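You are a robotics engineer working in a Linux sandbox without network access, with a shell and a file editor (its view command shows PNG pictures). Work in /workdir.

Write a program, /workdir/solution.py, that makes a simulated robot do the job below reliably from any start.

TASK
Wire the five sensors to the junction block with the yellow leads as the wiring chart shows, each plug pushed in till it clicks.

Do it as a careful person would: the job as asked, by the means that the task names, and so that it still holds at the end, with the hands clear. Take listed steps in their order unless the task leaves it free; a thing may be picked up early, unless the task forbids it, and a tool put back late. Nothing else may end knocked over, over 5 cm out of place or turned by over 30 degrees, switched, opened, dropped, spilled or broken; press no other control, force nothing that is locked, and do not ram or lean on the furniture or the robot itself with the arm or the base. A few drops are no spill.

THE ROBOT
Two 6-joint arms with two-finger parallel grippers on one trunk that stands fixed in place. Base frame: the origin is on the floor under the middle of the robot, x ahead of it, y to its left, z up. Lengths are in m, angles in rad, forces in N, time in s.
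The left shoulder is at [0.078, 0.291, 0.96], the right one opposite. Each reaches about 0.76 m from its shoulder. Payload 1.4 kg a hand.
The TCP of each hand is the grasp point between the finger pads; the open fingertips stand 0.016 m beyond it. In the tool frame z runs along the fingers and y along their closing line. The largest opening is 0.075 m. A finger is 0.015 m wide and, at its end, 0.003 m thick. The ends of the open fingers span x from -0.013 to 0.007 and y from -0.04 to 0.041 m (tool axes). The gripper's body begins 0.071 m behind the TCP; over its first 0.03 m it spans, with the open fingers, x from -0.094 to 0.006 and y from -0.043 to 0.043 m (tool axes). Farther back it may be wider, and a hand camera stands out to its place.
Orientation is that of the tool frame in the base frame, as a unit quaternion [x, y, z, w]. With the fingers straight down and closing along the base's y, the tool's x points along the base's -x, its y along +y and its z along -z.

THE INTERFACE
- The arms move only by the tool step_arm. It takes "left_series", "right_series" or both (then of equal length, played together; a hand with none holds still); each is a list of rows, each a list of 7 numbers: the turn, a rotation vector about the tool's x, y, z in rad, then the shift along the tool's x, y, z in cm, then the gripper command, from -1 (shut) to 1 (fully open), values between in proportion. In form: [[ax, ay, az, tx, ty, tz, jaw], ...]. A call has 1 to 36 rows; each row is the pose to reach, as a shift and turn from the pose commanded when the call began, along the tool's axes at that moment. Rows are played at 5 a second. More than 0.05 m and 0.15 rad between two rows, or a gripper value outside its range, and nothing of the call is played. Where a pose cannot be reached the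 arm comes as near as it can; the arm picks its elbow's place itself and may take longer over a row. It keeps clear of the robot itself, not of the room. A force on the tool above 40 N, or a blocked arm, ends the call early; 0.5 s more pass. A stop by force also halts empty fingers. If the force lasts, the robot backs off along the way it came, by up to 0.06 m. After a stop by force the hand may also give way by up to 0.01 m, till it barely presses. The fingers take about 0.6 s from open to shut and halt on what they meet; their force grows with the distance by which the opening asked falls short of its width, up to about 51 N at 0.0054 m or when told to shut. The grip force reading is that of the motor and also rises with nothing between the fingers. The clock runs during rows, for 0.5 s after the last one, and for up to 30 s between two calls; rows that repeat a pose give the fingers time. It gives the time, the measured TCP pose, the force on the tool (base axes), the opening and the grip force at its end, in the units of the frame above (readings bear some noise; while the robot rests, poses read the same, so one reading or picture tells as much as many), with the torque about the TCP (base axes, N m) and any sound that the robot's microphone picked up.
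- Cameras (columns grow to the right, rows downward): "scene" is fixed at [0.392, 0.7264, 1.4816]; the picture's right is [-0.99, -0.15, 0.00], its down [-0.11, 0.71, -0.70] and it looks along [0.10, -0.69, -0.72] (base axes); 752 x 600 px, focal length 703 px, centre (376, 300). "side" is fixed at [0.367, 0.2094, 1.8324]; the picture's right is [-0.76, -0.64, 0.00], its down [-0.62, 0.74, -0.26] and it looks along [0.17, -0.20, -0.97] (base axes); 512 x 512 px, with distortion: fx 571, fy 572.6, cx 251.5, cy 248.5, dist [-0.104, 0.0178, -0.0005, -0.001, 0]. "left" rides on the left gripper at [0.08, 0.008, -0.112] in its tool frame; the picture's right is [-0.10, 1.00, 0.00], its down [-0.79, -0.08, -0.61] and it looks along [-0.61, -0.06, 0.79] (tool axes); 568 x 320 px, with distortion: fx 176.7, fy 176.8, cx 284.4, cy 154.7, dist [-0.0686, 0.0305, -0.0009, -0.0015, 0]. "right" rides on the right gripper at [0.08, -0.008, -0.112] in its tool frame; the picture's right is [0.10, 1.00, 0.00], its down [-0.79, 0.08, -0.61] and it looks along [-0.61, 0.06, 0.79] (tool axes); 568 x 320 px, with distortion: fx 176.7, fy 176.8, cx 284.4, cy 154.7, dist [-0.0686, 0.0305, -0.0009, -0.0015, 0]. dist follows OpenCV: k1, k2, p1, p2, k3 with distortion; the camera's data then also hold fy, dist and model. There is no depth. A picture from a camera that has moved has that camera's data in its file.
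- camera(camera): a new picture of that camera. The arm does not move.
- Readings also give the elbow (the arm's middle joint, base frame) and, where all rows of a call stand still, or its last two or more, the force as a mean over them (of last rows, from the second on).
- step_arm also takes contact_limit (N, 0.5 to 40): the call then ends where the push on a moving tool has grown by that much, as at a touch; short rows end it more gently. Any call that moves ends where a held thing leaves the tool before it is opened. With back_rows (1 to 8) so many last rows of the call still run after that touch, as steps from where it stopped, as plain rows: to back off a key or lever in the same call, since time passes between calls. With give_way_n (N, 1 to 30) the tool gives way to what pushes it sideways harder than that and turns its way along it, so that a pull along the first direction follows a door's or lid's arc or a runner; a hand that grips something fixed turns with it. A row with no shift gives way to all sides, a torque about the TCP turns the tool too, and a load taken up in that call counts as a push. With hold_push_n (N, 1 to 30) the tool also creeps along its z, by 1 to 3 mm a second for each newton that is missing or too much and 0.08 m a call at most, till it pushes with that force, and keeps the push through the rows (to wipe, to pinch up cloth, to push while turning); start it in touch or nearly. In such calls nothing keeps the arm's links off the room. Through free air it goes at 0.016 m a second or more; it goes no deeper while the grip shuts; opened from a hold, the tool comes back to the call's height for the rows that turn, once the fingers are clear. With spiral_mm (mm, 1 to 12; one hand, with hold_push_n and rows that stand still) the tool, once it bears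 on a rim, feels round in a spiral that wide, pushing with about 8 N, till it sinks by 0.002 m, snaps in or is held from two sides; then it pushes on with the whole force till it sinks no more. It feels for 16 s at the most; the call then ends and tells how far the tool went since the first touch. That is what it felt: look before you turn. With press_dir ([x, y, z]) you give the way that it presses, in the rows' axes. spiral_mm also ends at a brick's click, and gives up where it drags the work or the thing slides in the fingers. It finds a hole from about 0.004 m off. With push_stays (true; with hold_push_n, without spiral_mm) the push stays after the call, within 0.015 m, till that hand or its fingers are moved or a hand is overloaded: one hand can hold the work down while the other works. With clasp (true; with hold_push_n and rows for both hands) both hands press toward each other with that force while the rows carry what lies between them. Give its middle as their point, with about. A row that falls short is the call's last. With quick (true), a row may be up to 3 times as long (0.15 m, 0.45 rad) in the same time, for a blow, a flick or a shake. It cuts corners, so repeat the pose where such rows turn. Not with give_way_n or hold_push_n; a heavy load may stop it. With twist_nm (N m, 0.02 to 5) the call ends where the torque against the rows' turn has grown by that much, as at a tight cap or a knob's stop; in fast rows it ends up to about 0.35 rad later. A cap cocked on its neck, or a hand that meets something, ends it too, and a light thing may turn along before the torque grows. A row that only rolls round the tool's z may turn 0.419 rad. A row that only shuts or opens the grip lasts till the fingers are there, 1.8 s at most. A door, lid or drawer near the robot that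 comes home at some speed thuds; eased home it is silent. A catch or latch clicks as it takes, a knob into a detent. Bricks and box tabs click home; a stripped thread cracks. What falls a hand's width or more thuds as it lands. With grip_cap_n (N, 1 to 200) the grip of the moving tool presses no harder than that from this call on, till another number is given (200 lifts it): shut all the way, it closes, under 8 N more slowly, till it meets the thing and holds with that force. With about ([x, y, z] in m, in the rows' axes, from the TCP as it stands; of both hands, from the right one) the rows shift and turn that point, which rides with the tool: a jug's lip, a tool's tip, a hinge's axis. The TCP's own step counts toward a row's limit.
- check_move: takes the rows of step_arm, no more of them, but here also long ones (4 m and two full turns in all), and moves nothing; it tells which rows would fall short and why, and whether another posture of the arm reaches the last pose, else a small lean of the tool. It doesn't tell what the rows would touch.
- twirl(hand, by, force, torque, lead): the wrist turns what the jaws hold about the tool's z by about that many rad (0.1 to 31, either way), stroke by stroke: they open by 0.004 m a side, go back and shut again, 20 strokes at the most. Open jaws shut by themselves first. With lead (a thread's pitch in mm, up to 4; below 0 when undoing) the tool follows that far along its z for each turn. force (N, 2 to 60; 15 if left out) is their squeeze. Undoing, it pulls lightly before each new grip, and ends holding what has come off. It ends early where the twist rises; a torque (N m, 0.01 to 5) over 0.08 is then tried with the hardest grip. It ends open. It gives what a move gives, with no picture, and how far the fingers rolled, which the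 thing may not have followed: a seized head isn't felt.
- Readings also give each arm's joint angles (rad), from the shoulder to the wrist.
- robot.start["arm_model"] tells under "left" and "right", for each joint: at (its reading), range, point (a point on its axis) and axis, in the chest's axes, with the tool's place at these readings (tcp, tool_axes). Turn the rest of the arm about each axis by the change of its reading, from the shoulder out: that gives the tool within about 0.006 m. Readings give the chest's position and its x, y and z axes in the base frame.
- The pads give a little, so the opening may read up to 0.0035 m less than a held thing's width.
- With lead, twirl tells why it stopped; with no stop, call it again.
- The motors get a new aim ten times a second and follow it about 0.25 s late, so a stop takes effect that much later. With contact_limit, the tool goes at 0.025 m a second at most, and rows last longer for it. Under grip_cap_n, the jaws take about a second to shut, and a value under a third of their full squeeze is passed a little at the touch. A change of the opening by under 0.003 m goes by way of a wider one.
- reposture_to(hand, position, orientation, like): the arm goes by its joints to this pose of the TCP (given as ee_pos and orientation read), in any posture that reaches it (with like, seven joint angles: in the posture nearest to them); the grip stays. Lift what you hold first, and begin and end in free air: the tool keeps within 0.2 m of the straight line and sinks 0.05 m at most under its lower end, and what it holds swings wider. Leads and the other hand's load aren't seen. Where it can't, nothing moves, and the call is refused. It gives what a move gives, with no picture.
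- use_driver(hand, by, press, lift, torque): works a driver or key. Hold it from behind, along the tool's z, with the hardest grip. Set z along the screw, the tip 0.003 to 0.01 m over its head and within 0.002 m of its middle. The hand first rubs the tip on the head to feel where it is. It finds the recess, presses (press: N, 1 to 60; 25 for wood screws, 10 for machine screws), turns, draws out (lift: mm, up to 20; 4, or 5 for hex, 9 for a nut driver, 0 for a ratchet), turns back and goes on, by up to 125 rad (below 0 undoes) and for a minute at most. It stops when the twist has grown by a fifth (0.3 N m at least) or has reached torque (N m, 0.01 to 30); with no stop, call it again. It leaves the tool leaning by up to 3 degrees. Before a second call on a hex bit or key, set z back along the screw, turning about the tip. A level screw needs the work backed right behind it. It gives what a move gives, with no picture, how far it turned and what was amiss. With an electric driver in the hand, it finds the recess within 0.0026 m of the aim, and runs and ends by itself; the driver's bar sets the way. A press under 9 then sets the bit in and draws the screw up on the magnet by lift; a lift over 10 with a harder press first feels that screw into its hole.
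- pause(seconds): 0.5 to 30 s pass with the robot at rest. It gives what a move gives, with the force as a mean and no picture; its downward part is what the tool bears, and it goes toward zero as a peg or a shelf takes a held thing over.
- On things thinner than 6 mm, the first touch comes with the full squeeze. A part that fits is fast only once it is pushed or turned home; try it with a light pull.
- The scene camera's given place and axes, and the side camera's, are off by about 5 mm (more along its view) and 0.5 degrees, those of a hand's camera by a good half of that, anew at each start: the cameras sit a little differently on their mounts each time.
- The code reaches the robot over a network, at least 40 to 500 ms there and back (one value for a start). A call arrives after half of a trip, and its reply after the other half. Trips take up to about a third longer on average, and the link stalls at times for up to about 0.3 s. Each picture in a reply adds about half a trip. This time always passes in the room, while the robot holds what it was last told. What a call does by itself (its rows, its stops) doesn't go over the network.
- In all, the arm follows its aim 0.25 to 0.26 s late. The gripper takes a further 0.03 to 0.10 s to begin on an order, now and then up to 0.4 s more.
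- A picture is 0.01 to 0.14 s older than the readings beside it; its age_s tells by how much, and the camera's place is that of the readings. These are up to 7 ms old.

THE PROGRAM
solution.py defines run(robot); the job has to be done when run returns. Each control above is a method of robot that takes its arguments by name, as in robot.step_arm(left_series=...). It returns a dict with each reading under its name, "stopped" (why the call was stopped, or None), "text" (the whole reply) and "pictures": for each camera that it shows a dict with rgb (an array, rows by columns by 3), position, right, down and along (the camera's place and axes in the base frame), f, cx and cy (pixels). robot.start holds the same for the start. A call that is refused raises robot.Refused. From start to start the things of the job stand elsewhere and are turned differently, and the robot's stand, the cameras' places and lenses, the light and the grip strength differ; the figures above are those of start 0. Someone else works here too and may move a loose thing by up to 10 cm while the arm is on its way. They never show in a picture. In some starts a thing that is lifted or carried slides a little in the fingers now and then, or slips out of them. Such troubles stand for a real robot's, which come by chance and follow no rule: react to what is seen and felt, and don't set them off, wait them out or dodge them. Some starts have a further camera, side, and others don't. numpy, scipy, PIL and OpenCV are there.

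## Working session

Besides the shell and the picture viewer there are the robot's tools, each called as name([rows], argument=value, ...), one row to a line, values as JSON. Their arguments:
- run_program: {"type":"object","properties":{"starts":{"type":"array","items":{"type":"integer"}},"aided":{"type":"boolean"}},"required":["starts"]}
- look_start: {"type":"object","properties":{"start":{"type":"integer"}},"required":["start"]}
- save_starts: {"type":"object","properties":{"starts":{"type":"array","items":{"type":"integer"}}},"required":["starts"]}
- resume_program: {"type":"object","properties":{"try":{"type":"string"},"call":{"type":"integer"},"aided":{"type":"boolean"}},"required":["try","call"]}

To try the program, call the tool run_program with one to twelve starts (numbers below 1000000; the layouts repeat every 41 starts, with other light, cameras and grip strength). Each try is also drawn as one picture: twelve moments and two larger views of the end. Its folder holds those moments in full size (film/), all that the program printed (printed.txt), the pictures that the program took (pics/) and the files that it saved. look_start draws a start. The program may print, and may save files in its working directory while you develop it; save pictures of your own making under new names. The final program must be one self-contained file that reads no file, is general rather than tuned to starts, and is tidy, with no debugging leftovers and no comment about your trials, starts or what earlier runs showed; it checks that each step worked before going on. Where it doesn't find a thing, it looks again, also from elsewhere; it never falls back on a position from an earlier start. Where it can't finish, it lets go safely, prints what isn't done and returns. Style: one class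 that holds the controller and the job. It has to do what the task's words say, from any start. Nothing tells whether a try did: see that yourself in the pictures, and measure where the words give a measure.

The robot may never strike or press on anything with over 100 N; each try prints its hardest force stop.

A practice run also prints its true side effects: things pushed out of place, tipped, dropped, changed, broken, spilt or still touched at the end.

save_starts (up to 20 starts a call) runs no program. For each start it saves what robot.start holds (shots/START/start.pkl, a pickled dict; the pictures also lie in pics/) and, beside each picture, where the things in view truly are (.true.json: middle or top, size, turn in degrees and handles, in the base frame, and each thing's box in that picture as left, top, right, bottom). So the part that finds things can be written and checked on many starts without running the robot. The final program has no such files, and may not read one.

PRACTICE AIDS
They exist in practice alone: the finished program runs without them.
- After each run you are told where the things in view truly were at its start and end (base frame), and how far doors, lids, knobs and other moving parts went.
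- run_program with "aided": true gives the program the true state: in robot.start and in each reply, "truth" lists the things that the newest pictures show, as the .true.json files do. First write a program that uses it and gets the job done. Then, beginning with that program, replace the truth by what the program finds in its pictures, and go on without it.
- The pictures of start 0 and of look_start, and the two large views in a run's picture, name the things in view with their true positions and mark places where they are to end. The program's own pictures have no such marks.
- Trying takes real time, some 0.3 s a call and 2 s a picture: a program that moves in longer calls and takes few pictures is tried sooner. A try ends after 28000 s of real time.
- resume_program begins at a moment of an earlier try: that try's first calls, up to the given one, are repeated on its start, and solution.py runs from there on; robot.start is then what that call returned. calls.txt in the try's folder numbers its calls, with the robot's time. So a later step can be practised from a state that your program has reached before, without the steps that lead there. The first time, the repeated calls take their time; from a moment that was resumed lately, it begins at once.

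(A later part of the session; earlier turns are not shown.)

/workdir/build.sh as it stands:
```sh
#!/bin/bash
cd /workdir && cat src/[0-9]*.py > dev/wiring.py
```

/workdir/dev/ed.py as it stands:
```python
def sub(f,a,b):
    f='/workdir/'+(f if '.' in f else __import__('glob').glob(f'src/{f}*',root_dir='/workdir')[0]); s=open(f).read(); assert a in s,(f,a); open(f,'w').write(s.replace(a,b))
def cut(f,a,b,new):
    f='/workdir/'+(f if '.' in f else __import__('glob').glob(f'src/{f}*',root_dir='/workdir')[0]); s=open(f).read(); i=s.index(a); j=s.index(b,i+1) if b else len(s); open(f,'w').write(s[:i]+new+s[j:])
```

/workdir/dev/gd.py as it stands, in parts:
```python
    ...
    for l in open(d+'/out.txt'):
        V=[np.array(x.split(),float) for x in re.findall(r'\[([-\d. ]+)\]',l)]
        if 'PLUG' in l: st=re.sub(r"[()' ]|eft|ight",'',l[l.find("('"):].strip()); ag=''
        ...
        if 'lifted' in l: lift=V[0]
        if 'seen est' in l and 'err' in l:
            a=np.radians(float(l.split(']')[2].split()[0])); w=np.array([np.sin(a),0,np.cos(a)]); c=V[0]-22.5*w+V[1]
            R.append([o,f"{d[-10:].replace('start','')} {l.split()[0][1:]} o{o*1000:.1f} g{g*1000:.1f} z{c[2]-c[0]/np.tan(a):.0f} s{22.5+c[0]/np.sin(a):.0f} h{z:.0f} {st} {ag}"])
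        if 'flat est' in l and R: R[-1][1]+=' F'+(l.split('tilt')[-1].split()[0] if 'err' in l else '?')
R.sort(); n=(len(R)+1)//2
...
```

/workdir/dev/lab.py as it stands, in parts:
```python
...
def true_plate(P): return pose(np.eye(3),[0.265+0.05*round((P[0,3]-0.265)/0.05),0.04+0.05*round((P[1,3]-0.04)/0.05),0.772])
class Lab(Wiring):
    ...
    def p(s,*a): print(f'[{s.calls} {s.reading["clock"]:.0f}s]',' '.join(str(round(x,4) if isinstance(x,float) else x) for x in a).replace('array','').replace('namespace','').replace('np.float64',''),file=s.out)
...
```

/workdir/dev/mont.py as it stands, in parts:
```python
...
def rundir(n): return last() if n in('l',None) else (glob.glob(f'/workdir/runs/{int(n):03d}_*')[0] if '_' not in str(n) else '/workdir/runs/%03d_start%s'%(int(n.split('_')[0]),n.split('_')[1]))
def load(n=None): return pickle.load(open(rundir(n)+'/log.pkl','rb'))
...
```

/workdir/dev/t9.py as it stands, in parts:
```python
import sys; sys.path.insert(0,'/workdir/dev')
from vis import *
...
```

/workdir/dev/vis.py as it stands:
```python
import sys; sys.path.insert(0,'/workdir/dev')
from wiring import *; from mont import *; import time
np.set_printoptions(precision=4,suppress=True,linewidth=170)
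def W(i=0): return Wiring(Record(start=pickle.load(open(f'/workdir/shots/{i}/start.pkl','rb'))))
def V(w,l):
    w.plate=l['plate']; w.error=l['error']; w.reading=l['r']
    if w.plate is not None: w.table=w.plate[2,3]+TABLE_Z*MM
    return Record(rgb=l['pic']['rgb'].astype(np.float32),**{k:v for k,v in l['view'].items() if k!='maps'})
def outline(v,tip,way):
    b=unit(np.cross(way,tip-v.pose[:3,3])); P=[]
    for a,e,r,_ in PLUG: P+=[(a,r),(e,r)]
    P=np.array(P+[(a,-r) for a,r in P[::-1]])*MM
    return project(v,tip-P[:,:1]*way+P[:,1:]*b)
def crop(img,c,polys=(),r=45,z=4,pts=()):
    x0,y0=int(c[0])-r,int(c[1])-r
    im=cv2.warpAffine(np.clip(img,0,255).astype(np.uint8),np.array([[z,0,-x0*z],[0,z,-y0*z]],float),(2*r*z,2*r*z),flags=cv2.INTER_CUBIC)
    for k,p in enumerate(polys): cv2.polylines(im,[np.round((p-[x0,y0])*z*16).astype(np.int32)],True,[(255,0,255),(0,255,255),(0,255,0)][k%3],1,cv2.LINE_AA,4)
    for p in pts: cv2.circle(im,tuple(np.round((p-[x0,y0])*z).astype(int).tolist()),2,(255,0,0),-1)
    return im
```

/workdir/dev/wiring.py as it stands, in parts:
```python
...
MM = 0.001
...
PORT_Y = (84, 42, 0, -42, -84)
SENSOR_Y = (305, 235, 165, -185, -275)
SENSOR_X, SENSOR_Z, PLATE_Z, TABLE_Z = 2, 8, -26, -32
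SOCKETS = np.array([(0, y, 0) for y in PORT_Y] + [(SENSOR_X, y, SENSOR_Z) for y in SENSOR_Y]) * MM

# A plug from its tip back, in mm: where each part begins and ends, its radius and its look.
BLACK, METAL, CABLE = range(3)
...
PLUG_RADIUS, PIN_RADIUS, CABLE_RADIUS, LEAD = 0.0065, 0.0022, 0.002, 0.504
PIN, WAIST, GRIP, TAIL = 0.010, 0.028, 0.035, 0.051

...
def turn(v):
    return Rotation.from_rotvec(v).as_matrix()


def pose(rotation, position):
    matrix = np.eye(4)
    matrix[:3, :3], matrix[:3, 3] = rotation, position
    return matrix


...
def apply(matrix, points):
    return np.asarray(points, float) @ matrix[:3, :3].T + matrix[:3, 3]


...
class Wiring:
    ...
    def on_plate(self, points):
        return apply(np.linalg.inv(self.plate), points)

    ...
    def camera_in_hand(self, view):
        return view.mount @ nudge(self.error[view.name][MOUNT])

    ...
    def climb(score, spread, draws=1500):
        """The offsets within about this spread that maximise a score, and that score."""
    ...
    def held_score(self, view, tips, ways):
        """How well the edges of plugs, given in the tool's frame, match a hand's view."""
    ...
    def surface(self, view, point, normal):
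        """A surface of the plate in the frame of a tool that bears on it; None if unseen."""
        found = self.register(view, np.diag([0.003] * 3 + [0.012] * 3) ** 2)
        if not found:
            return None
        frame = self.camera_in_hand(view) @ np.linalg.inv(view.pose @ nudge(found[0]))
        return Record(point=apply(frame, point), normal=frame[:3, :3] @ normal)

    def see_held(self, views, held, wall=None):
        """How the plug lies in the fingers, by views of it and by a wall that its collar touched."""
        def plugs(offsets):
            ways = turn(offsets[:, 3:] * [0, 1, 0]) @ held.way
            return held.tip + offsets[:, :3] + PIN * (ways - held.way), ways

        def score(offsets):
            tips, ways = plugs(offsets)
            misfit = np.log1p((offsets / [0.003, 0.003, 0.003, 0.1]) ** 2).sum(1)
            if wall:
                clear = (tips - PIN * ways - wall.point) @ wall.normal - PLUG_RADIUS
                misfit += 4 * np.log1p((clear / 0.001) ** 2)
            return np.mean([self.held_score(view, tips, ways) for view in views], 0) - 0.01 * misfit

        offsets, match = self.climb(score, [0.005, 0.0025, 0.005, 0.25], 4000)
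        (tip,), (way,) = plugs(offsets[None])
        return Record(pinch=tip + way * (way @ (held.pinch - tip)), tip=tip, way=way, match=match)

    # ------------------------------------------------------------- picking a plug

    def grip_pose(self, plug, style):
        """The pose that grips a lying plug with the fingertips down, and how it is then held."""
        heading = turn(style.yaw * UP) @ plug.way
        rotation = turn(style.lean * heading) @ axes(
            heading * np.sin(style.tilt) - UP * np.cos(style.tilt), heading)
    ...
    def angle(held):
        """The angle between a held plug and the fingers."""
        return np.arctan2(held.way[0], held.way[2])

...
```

View /workdir/tmp/m.png

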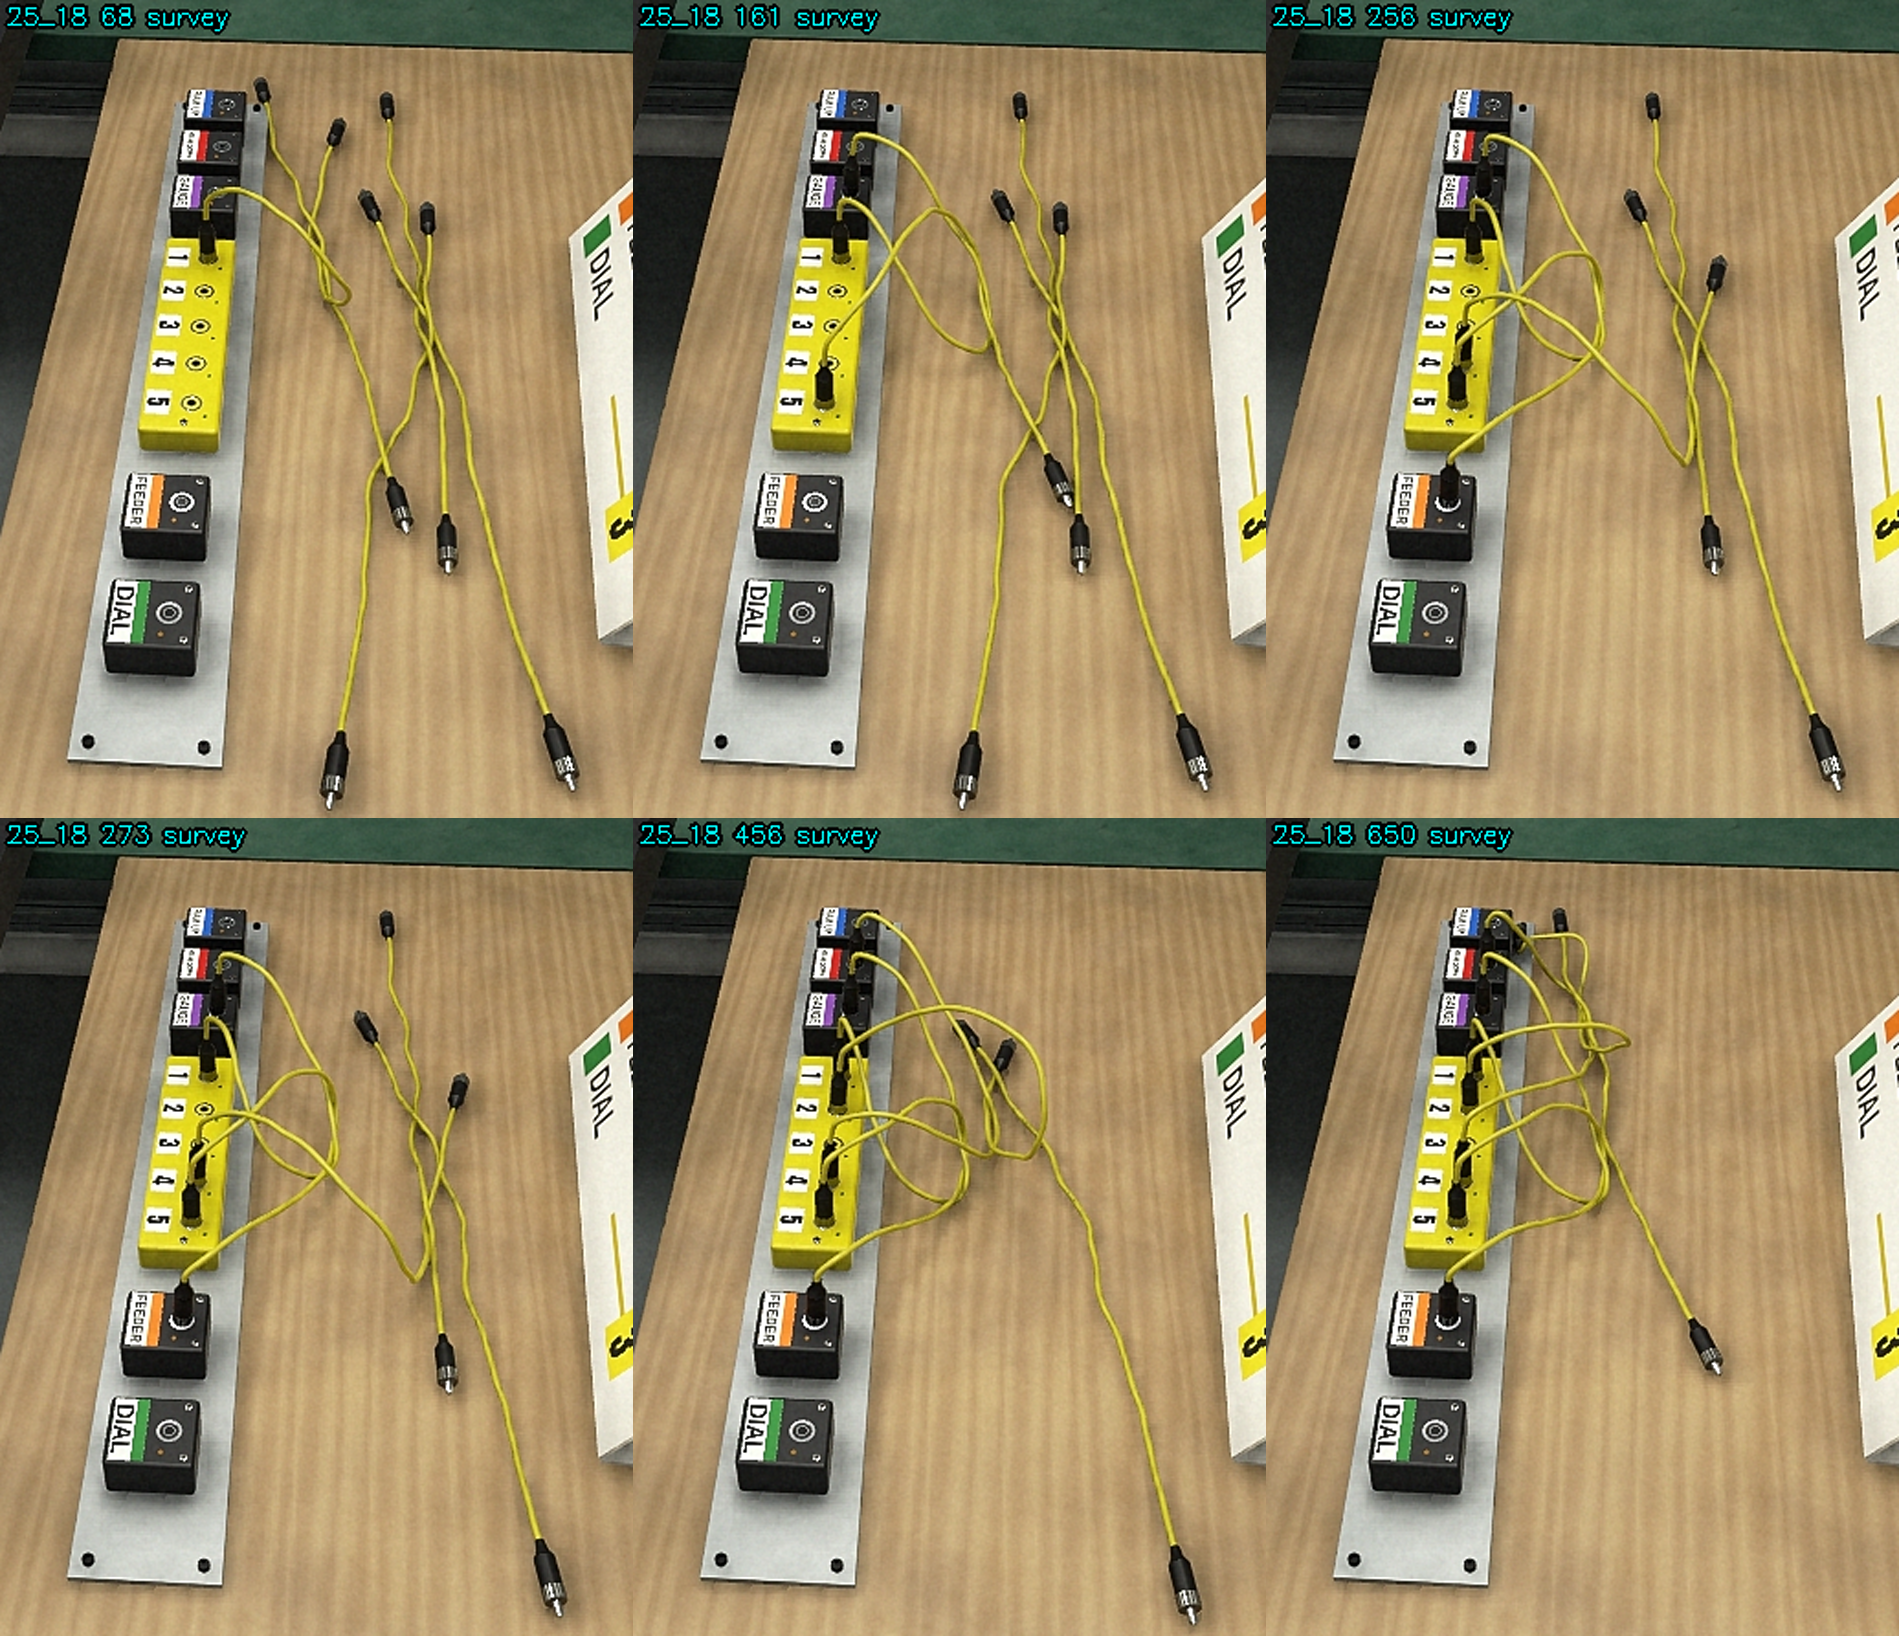

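```bash
cd /workdir && cp -r src src_bak_025 && cat > /tmp/e1.py <<'E'
import sys; sys.path.insert(0,'/workdir/dev')
from ed import *
sub('00','''SOCKETS = np.array([(0, y, 0) for y in PORT_Y] + [(SENSOR_X, y, SENSOR_Z) for y in SENSOR_Y]) * MM
''','''SOCKETS = np.array([(0, y, 0) for y in PORT_Y] + [(SENSOR_X, y, SENSOR_Z) for y in SENSOR_Y]) * MM
WALLS = np.array([(22.2, y, -23) for y in PORT_Y] + [(19.7, y, -19) for y in SENSOR_Y]) * MM
''')
sub('00','0.010, 0.028, 0.035, 0.051','0.010, 0.028, 0.033, 0.051')
cut('45','    def see_held',None,'''    def see_held(self, views, held, wall=None):
        """How the plug lies in the fingers, by views of it.

        Its distance from the camera follows from a wall that it touched, else from the pinch.
        """
        def plugs(offsets):
            ways = turn(offsets[:, 3:] * [0, 1, 0]) @ held.way
            return held.tip + offsets[:, :3] + WAIST * (ways - held.way), ways

        def score(offsets):
            tips, ways = plugs(offsets)
            if wall:
                miss = np.minimum(*((tips - along * ways - wall.point) @ wall.normal
                                    for along in (PIN, 0.024))) - PLUG_RADIUS
            else:
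                miss = np.cross(tips - held.pinch, ways)[:, 1]
            misfit = np.log1p((offsets / [0.003, 0.003, 0.003, 0.1]) ** 2).sum(1)
            return (np.mean([self.held_score(view, tips, ways) for view in views], 0)
                    - 0.01 * misfit - 0.08 * (np.hypot(1, miss / 0.0007) - 1))

        offsets, match = self.climb(score, [0.006, 0.0025, 0.006, 0.4], 6000)
        (tip,), (way,) = plugs(offsets[None])
        return Record(pinch=tip + way * (way @ (held.pinch - tip)), tip=tip, way=way, match=match)
''')
E
python3 /tmp/e1.py && ./build.sh && cat dev/hd.py dev/t6.py dev/t9.py
```

```text
# dataset of held-plug pictures with truth -> tmp/held.pkl
import sys; sys.path.insert(0,'/workdir/dev')
from vis import *
from lab import true_plate
D=[]
for r in sys.argv[1:]:
    L=load(r); w=W(0); grp=0; last=None
    tags={}
    for ln in open(rundir(r)+'/out.txt'):
        if ' est ' in ln: tags[int(ln[1:].split()[0])]=ln.split()[2]
    for l in L:
        h=l['cam']
        if not(h in HANDS and 0.0115<l['view']['opening']<0.0138 and l['plate'] is not None): last=None; continue
        v=V(w,l); fixed=v.fixed
        if not fixed:
            f=w.register(v,np.diag([0.003]*3+[0.012]*3)**2)
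            if f: v.pose=v.pose@nudge(f[0]); fixed=True
        eye=w.camera_in_hand(v); T=v.pose@np.linalg.inv(eye); M=np.linalg.inv(T)@w.plate@np.linalg.inv(true_plate(w.plate))
        P=[(apply(M,t['centre']),t['tilt']) for t in l['truth'] if t['name']=='sensor plug']; P=sorted([p for p in P if np.linalg.norm(p[0]-[0.005,0,0.02])<0.02],key=lambda p:abs(p[0][1]))
        if not P: continue
        c,tilt=P[0]; n=int(l['tag'].split()[0]); v.rgb=v.rgb.astype(np.uint8)
        D.append(dict(run=r,n=n,tag=tags.get(n,''),view=v,eye=eye,T=T,c=c,tilt=tilt,down=np.degrees(np.arctan2(-T[2,0],-T[2,2])),fixed=fixed,error=l['error'],plate=l['plate'],r=l['r']))
pickle.dump(D,open('tmp/held.pkl','wb')); print(len(D))
import sys; sys.path.insert(0,'/workdir/dev')
from vis import *
D=pickle.load(open('tmp/held.pkl','rb')); w=W(0); B={}
for d in D:
    if not d['fixed'] or d['tag'] not in('over','felt','touch',''): continue
    v=d['view']; v.rgb=v.rgb.astype(np.float32); w.error=d['error']; phi=np.radians(d['down']+d['tilt'])
    if phi>1.2: continue
    way=np.array([np.sin(phi),0,np.cos(phi)]); tip=d['c']+0.0225*way; ray=unit(tip-d['eye'][:3,3]); up=np.cross([0,1,0],ray)
    o,m=w.climb(lambda o: w.held_score(v,tip+o[:,:1]*up+o[:,1:2]*[0,1,0],way+0*o[:,:1]),np.array([0.003,0.004]),300)
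    tip=tip+o[0]*up+o[1]*np.array([0,1,0]); d['tip']=tip; d['phi']=phi; d['o']=o
    S,Y=np.meshgrid(np.arange(-8,60,0.125),np.arange(-11,11,0.125),indexing='ij')
    im=sample(v.rgb,project(v,tip-S[...,None]*MM*way+Y[...,None]*MM*np.array([0,1,0]),d['eye']))
    B.setdefault(int(np.degrees(phi)//6),[]).append(im/np.percentile(v.rgb[...,1],75))
print({k*6:len(B[k]) for k in sorted(B)}); O=np.array([d['o'] for d in D if 'o' in d]); print(O.mean(0),O.std(0))
ims=[]
for k in sorted(B):
    im=np.clip(220*np.mean(B[k],0)**0.55,0,255).astype(np.uint8)
    for s in range(0,60,10): im[(s+8)*8,:12]=(255,0,0)
    for s in range(5,60,10): im[(s+8)*8,:6]=(255,0,0)
    ims.append(lab(im,k*6+3))
mont(ims,10)
for d in D: d['view'].rgb=d['view'].rgb.astype(np.uint8)
pickle.dump(D,open('tmp/held.pkl','wb'))
import sys; sys.path.insert(0,'/workdir/dev')
from vis import *
import wiring
D=[d for d in pickle.load(open('tmp/held.pkl','rb')) if 'tip' in d and d['tilt']<25]; w=W(0)
P=[]; seen=set()
for a,b in zip(D,D[1:]):
    k=(a['run'],a['n']//35)
    if a['tag']=='over' and b['run']==a['run'] and 0<b['n']-a['n']<8 and k not in seen: seen.add(k); P.append((a,b))
print(len(P))
wiring.ANG,wiring.WT=eval(sys.argv[1])
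rs=np.random.default_rng(1); t=time.time()
for off in (0,8,16):
    E=[]
    for a,b in P:
        for d in(a,b): d['view'].rgb=d['view'].rgb.astype(np.float32)
        w.error=a['error']; f=lambda p:np.array([np.sin(p),0,np.cos(p)]); way=f(a['phi']); col=a['tip']-PIN*way; pw=f(a['phi']-np.radians(off))
        n=-np.cross([0,1,0],pw); wall=Record(point=col-n*(PLUG_RADIUS+0.0005*rs.normal()),normal=n); tip=col+PIN*pw+rs.normal(size=3)*[.0015,.001,.002]
        h=w.see_held([a['view'],b['view']],Record(tip=tip,way=pw,pinch=tip-0.035*pw),wall)
        E.append([np.degrees(w.angle(h)-a['phi']),1000*(h.tip-a['tip'])@n,1000*(h.tip-a['tip'])[1],1000*(h.tip-a['tip'])@way,h.match])
    E=np.array(E); print(off,'angle',np.round(np.percentile(E[:,0],[0,10,50,90,100])),'x',np.round(np.percentile(E[:,1],[0,50,100]),1),'y,z sd',E[:,2:4].std(0).round(1),'match',E[:,4].min().round(2),E[:,4].mean().round(2))
print((time.time()-t)/3/len(P))
```

```bash
cd /workdir && cat > /tmp/e1.py <<'E'
import sys; sys.path.insert(0,'/workdir/dev')
from ed import *
cut('45','    def see_held',None,'''    def see_held(self, views, held, wall=None):
        """How the plug lies in the fingers, by views of it.

        Its distance from the camera follows from a wall that it touched, else from the pinch.
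        """
        def plugs(offsets):
            ways = turn(offsets[:, 3:] * [0, 1, 0]) @ held.way
            tips = held.pinch + ways * (np.linalg.norm(held.tip - held.pinch) + offsets[:, 2:3])
            if wall:
                clear = np.minimum(*((tips - along * ways - wall.point) @ wall.normal
                                     for along in (PIN, 0.024)))
                tips = tips + np.outer(PLUG_RADIUS - clear, wall.normal)
            return tips + offsets[:, :3] * [1, 1, 0], ways

        def score(offsets):
            misfit = (np.log1p((offsets[:, 1:] / [0.003, 0.003, 0.1]) ** 2).sum(1)
                      + (offsets[:, 0] / 0.0004) ** 2)
            return (np.mean([self.held_score(view, *plugs(offsets)) for view in views], 0)
                    - 0.01 * misfit)

        offsets, match = self.climb(score, [0.0006, 0.0025, 0.007, 0.4], 4000)
        (tip,), (way,) = plugs(offsets[None])
        return Record(pinch=tip + way * (way @ (held.pinch - tip)), tip=tip, way=way, match=match)
''')
E
python3 /tmp/e1.py && ./build.sh && cat > dev/t13.py <<'E'
# replay the wall fit and the re-fit on logged pictures
import sys,re; sys.path.insert(0,'/workdir/dev')
from vis import *
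from lab import true_plate
def terr(w,l,v,held):
    T=v.pose@np.linalg.inv(w.camera_in_hand(v)); M=np.linalg.inv(T)@w.plate@np.linalg.inv(true_plate(w.plate)); c=held.tip-0.0225*held.way
    P=sorted([(np.linalg.norm(apply(M,t['centre'])-c),k) for k,t in enumerate(l['truth']) if t['name']=='sensor plug'])
    t=l['truth'][P[0][1]]; e=T[:3,:3]@(apply(M,t['centre'])-c)*1000+[0.7,0,0]
    return f"{np.round(e,1)} a{np.degrees(w.angle(held)):.0f} tilt {np.degrees(np.arccos(-T[2,:3]@held.way)):.0f}/{t['tilt']} m{held.match:.2f}"
for r in sys.argv[1:]:
    L={int(l['tag'].split()[0]):l for l in load(r)}; w=W(0); ks=sorted(L)
    for ln in open(rundir(r)+'/out.txt'):
        if 'pivot plan (' in ln: spot=np.array(re.search(r'spot=\(\[([^\]]*)\]',ln)[1].replace(',',' ').split(),float)
        if 'seen est' in ln: s0=np.array(re.findall(r'\[([-\d. ]+)\]',ln)[0].split(),float)/1000; a0=np.radians(float(ln.split(']')[2].split()[0])); ln0=s0[0]/np.sin(a0)
        if 'flat est' in ln:
            n=int(ln[1:].split()[0]); tip=np.array(re.findall(r'\[([-\d. ]+)\]',ln)[0].split(),float)/1000; a=np.radians(float(ln.split(']')[2].split()[0])); way=np.array([np.sin(a),0,np.cos(a)])
            held=Record(tip=tip,way=way,pinch=tip-ln0*way); i=ks.index(n); ls=[L[k] for k in ks[i:i+4]]
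            if len(ls)<4 or any(l['cam']!=ls[0]['cam'] or l['view']['opening']<0.011 for l in ls): continue
            vs=[V(w,l) for l in ls]; p=w.on_plate(spot); p[0]=0.0222 if p[0]>0.019 else 0.0197
            wall=w.surface(vs[0],apply(w.plate,p),w.plate[:3,0]); h=w.see_held(vs[:2],held,wall); h2=w.see_held(vs[2:],h)
            print(r,n,'W' if wall else '-',terr(w,ls[3],vs[3],h),'|',terr(w,ls[3],vs[3],h2))
E
python3 dev/t13.py 25_18 25_7 25_9 25_5 25_3
```

```text
25_18 46 W [-1.2  0.4  1.8] a20 tilt 2/2 m0.24 | [-1.3  0.3  1.7] a19 tilt 1/2 m0.27
25_18 94 W [-0.1  0.   0.6] a22 tilt 2/1 m0.23 | [ 0.1 -0.1  0.6] a23 tilt 2/1 m0.29
25_18 140 W [-0.1  0.   1.5] a22 tilt 2/1 m0.22 | [ 0.1 -0.1  1.6] a23 tilt 2/1 m0.28
25_18 188 W [-0.8 -0.8  0.9] a22 tilt 1/0 m0.21 | [-0.4 -0.5  0.9] a24 tilt 3/0 m0.28
25_18 236 W [-1.   0.1  1.2] a19 tilt 2/1 m0.23 | [-0.8  0.1  1.6] a19 tilt 3/1 m0.26
25_18 300 W [ 0.5  0.6 -0.2] a21 tilt 2/3 m0.26 | [1.1 0.6 0.1] a22 tilt 4/3 m0.29
25_18 435 W [-0.7  0.4  0.9] a20 tilt 2/1 m0.22 | [-0.2  0.4  1.5] a21 tilt 3/1 m0.23
25_18 477 W [-0.  -2.5 25.3] a23 tilt 1/169 m0.10 | [ 0.1 -2.2 24.8] a23 tilt 1/169 m0.14
25_7 44 W [0.4 0.8 0.1] a21 tilt 3/3 m0.29 | [0.9 0.7 0.5] a22 tilt 4/3 m0.30
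25_7 113 W [-0.1 -0.5  0.5] a13 tilt 1/0 m0.18 | [-0.1 -0.1  1.4] a12 tilt 1/0 m0.24
25_7 154 W [ 0.2 -0.3  0.1] a22 tilt 0/1 m0.22 | [0.1 0.6 0.4] a24 tilt 2/1 m0.27
25_7 230 W [ 0. -0.  0.] a12 tilt 2/0 m0.19 | [ 0.1 -0.   0.4] a13 tilt 2/0 m0.24
25_7 273 W [0.  0.5 0.4] a9 tilt 1/2 m0.21 | [0.2 0.4 0.2] a10 tilt 1/2 m0.28
25_7 338 W [ 0.6 -0.2 -0.4] a14 tilt 2/3 m0.20 | [ 1.4 -0.3  0. ] a17 tilt 5/3 m0.22
25_7 492 W [ 3.2 -0.8 -3.1] a21 tilt 1/8 m0.21 | [ 4.3 -0.6 -2.8] a26 tilt 5/8 m0.23
25_9 46 W [-1.   1.1  2. ] a17 tilt 1/1 m0.30 | [-0.8  0.8  1.5] a16 tilt 1/1 m0.28
25_9 121 W [ 0.4 -0.   1.1] a16 tilt 0/0 m0.22 | [ 0.8 -0.   1.1] a18 tilt 2/0 m0.28
25_9 166 W [-0.2  0.1  1.3] a10 tilt 1/1 m0.22 | [-0.1  0.3  0.9] a10 tilt 1/1 m0.26
25_9 212 W [0.6 0.2 0.2] a17 tilt 1/1 m0.27 | [1.  0.3 0.6] a19 tilt 3/1 m0.33
25_9 287 W [-1.4  0.3  2.2] a2 tilt 1/1 m0.24 | [-0.8  0.3  2.4] a5 tilt 4/1 m0.27
25_5 47 W [-0.7  0.3  0.6] a21 tilt 1/1 m0.25 | [-0.6  0.2  0.9] a22 tilt 2/1 m0.30
25_5 124 W [-0.9  0.3  2.6] a3 tilt 0/1 m0.19 | [-1.1  0.3  2.2] a2 tilt 1/1 m0.17
25_5 198 W [-0.5 -0.9  0.7] a21 tilt 2/5 m0.18 | [ 0.1 -0.5  0.9] a23 tilt 4/5 m0.25
25_5 290 W [-0.8  0.5  1.1] a-5 tilt 25/25 m0.17 | [0.3 0.5 5.3] a3 tilt 17/25 m0.29
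25_3 52 W [-0.1  0.1 -0.4] a8 tilt 1/2 m0.18 | [ 0.5 -0.1  0.5] a11 tilt 3/2 m0.24
25_3 94 W [-0.5 -0.5  0.4] a3 tilt 2/2 m0.24 | [-0.4 -0.1  1.5] a3 tilt 2/2 m0.17
25_3 234 W [-22.1   1.8  14.3] a21 tilt 6/84 m0.01 | [-21.8   2.8  16.3] a21 tilt 6/84 m0.04
```

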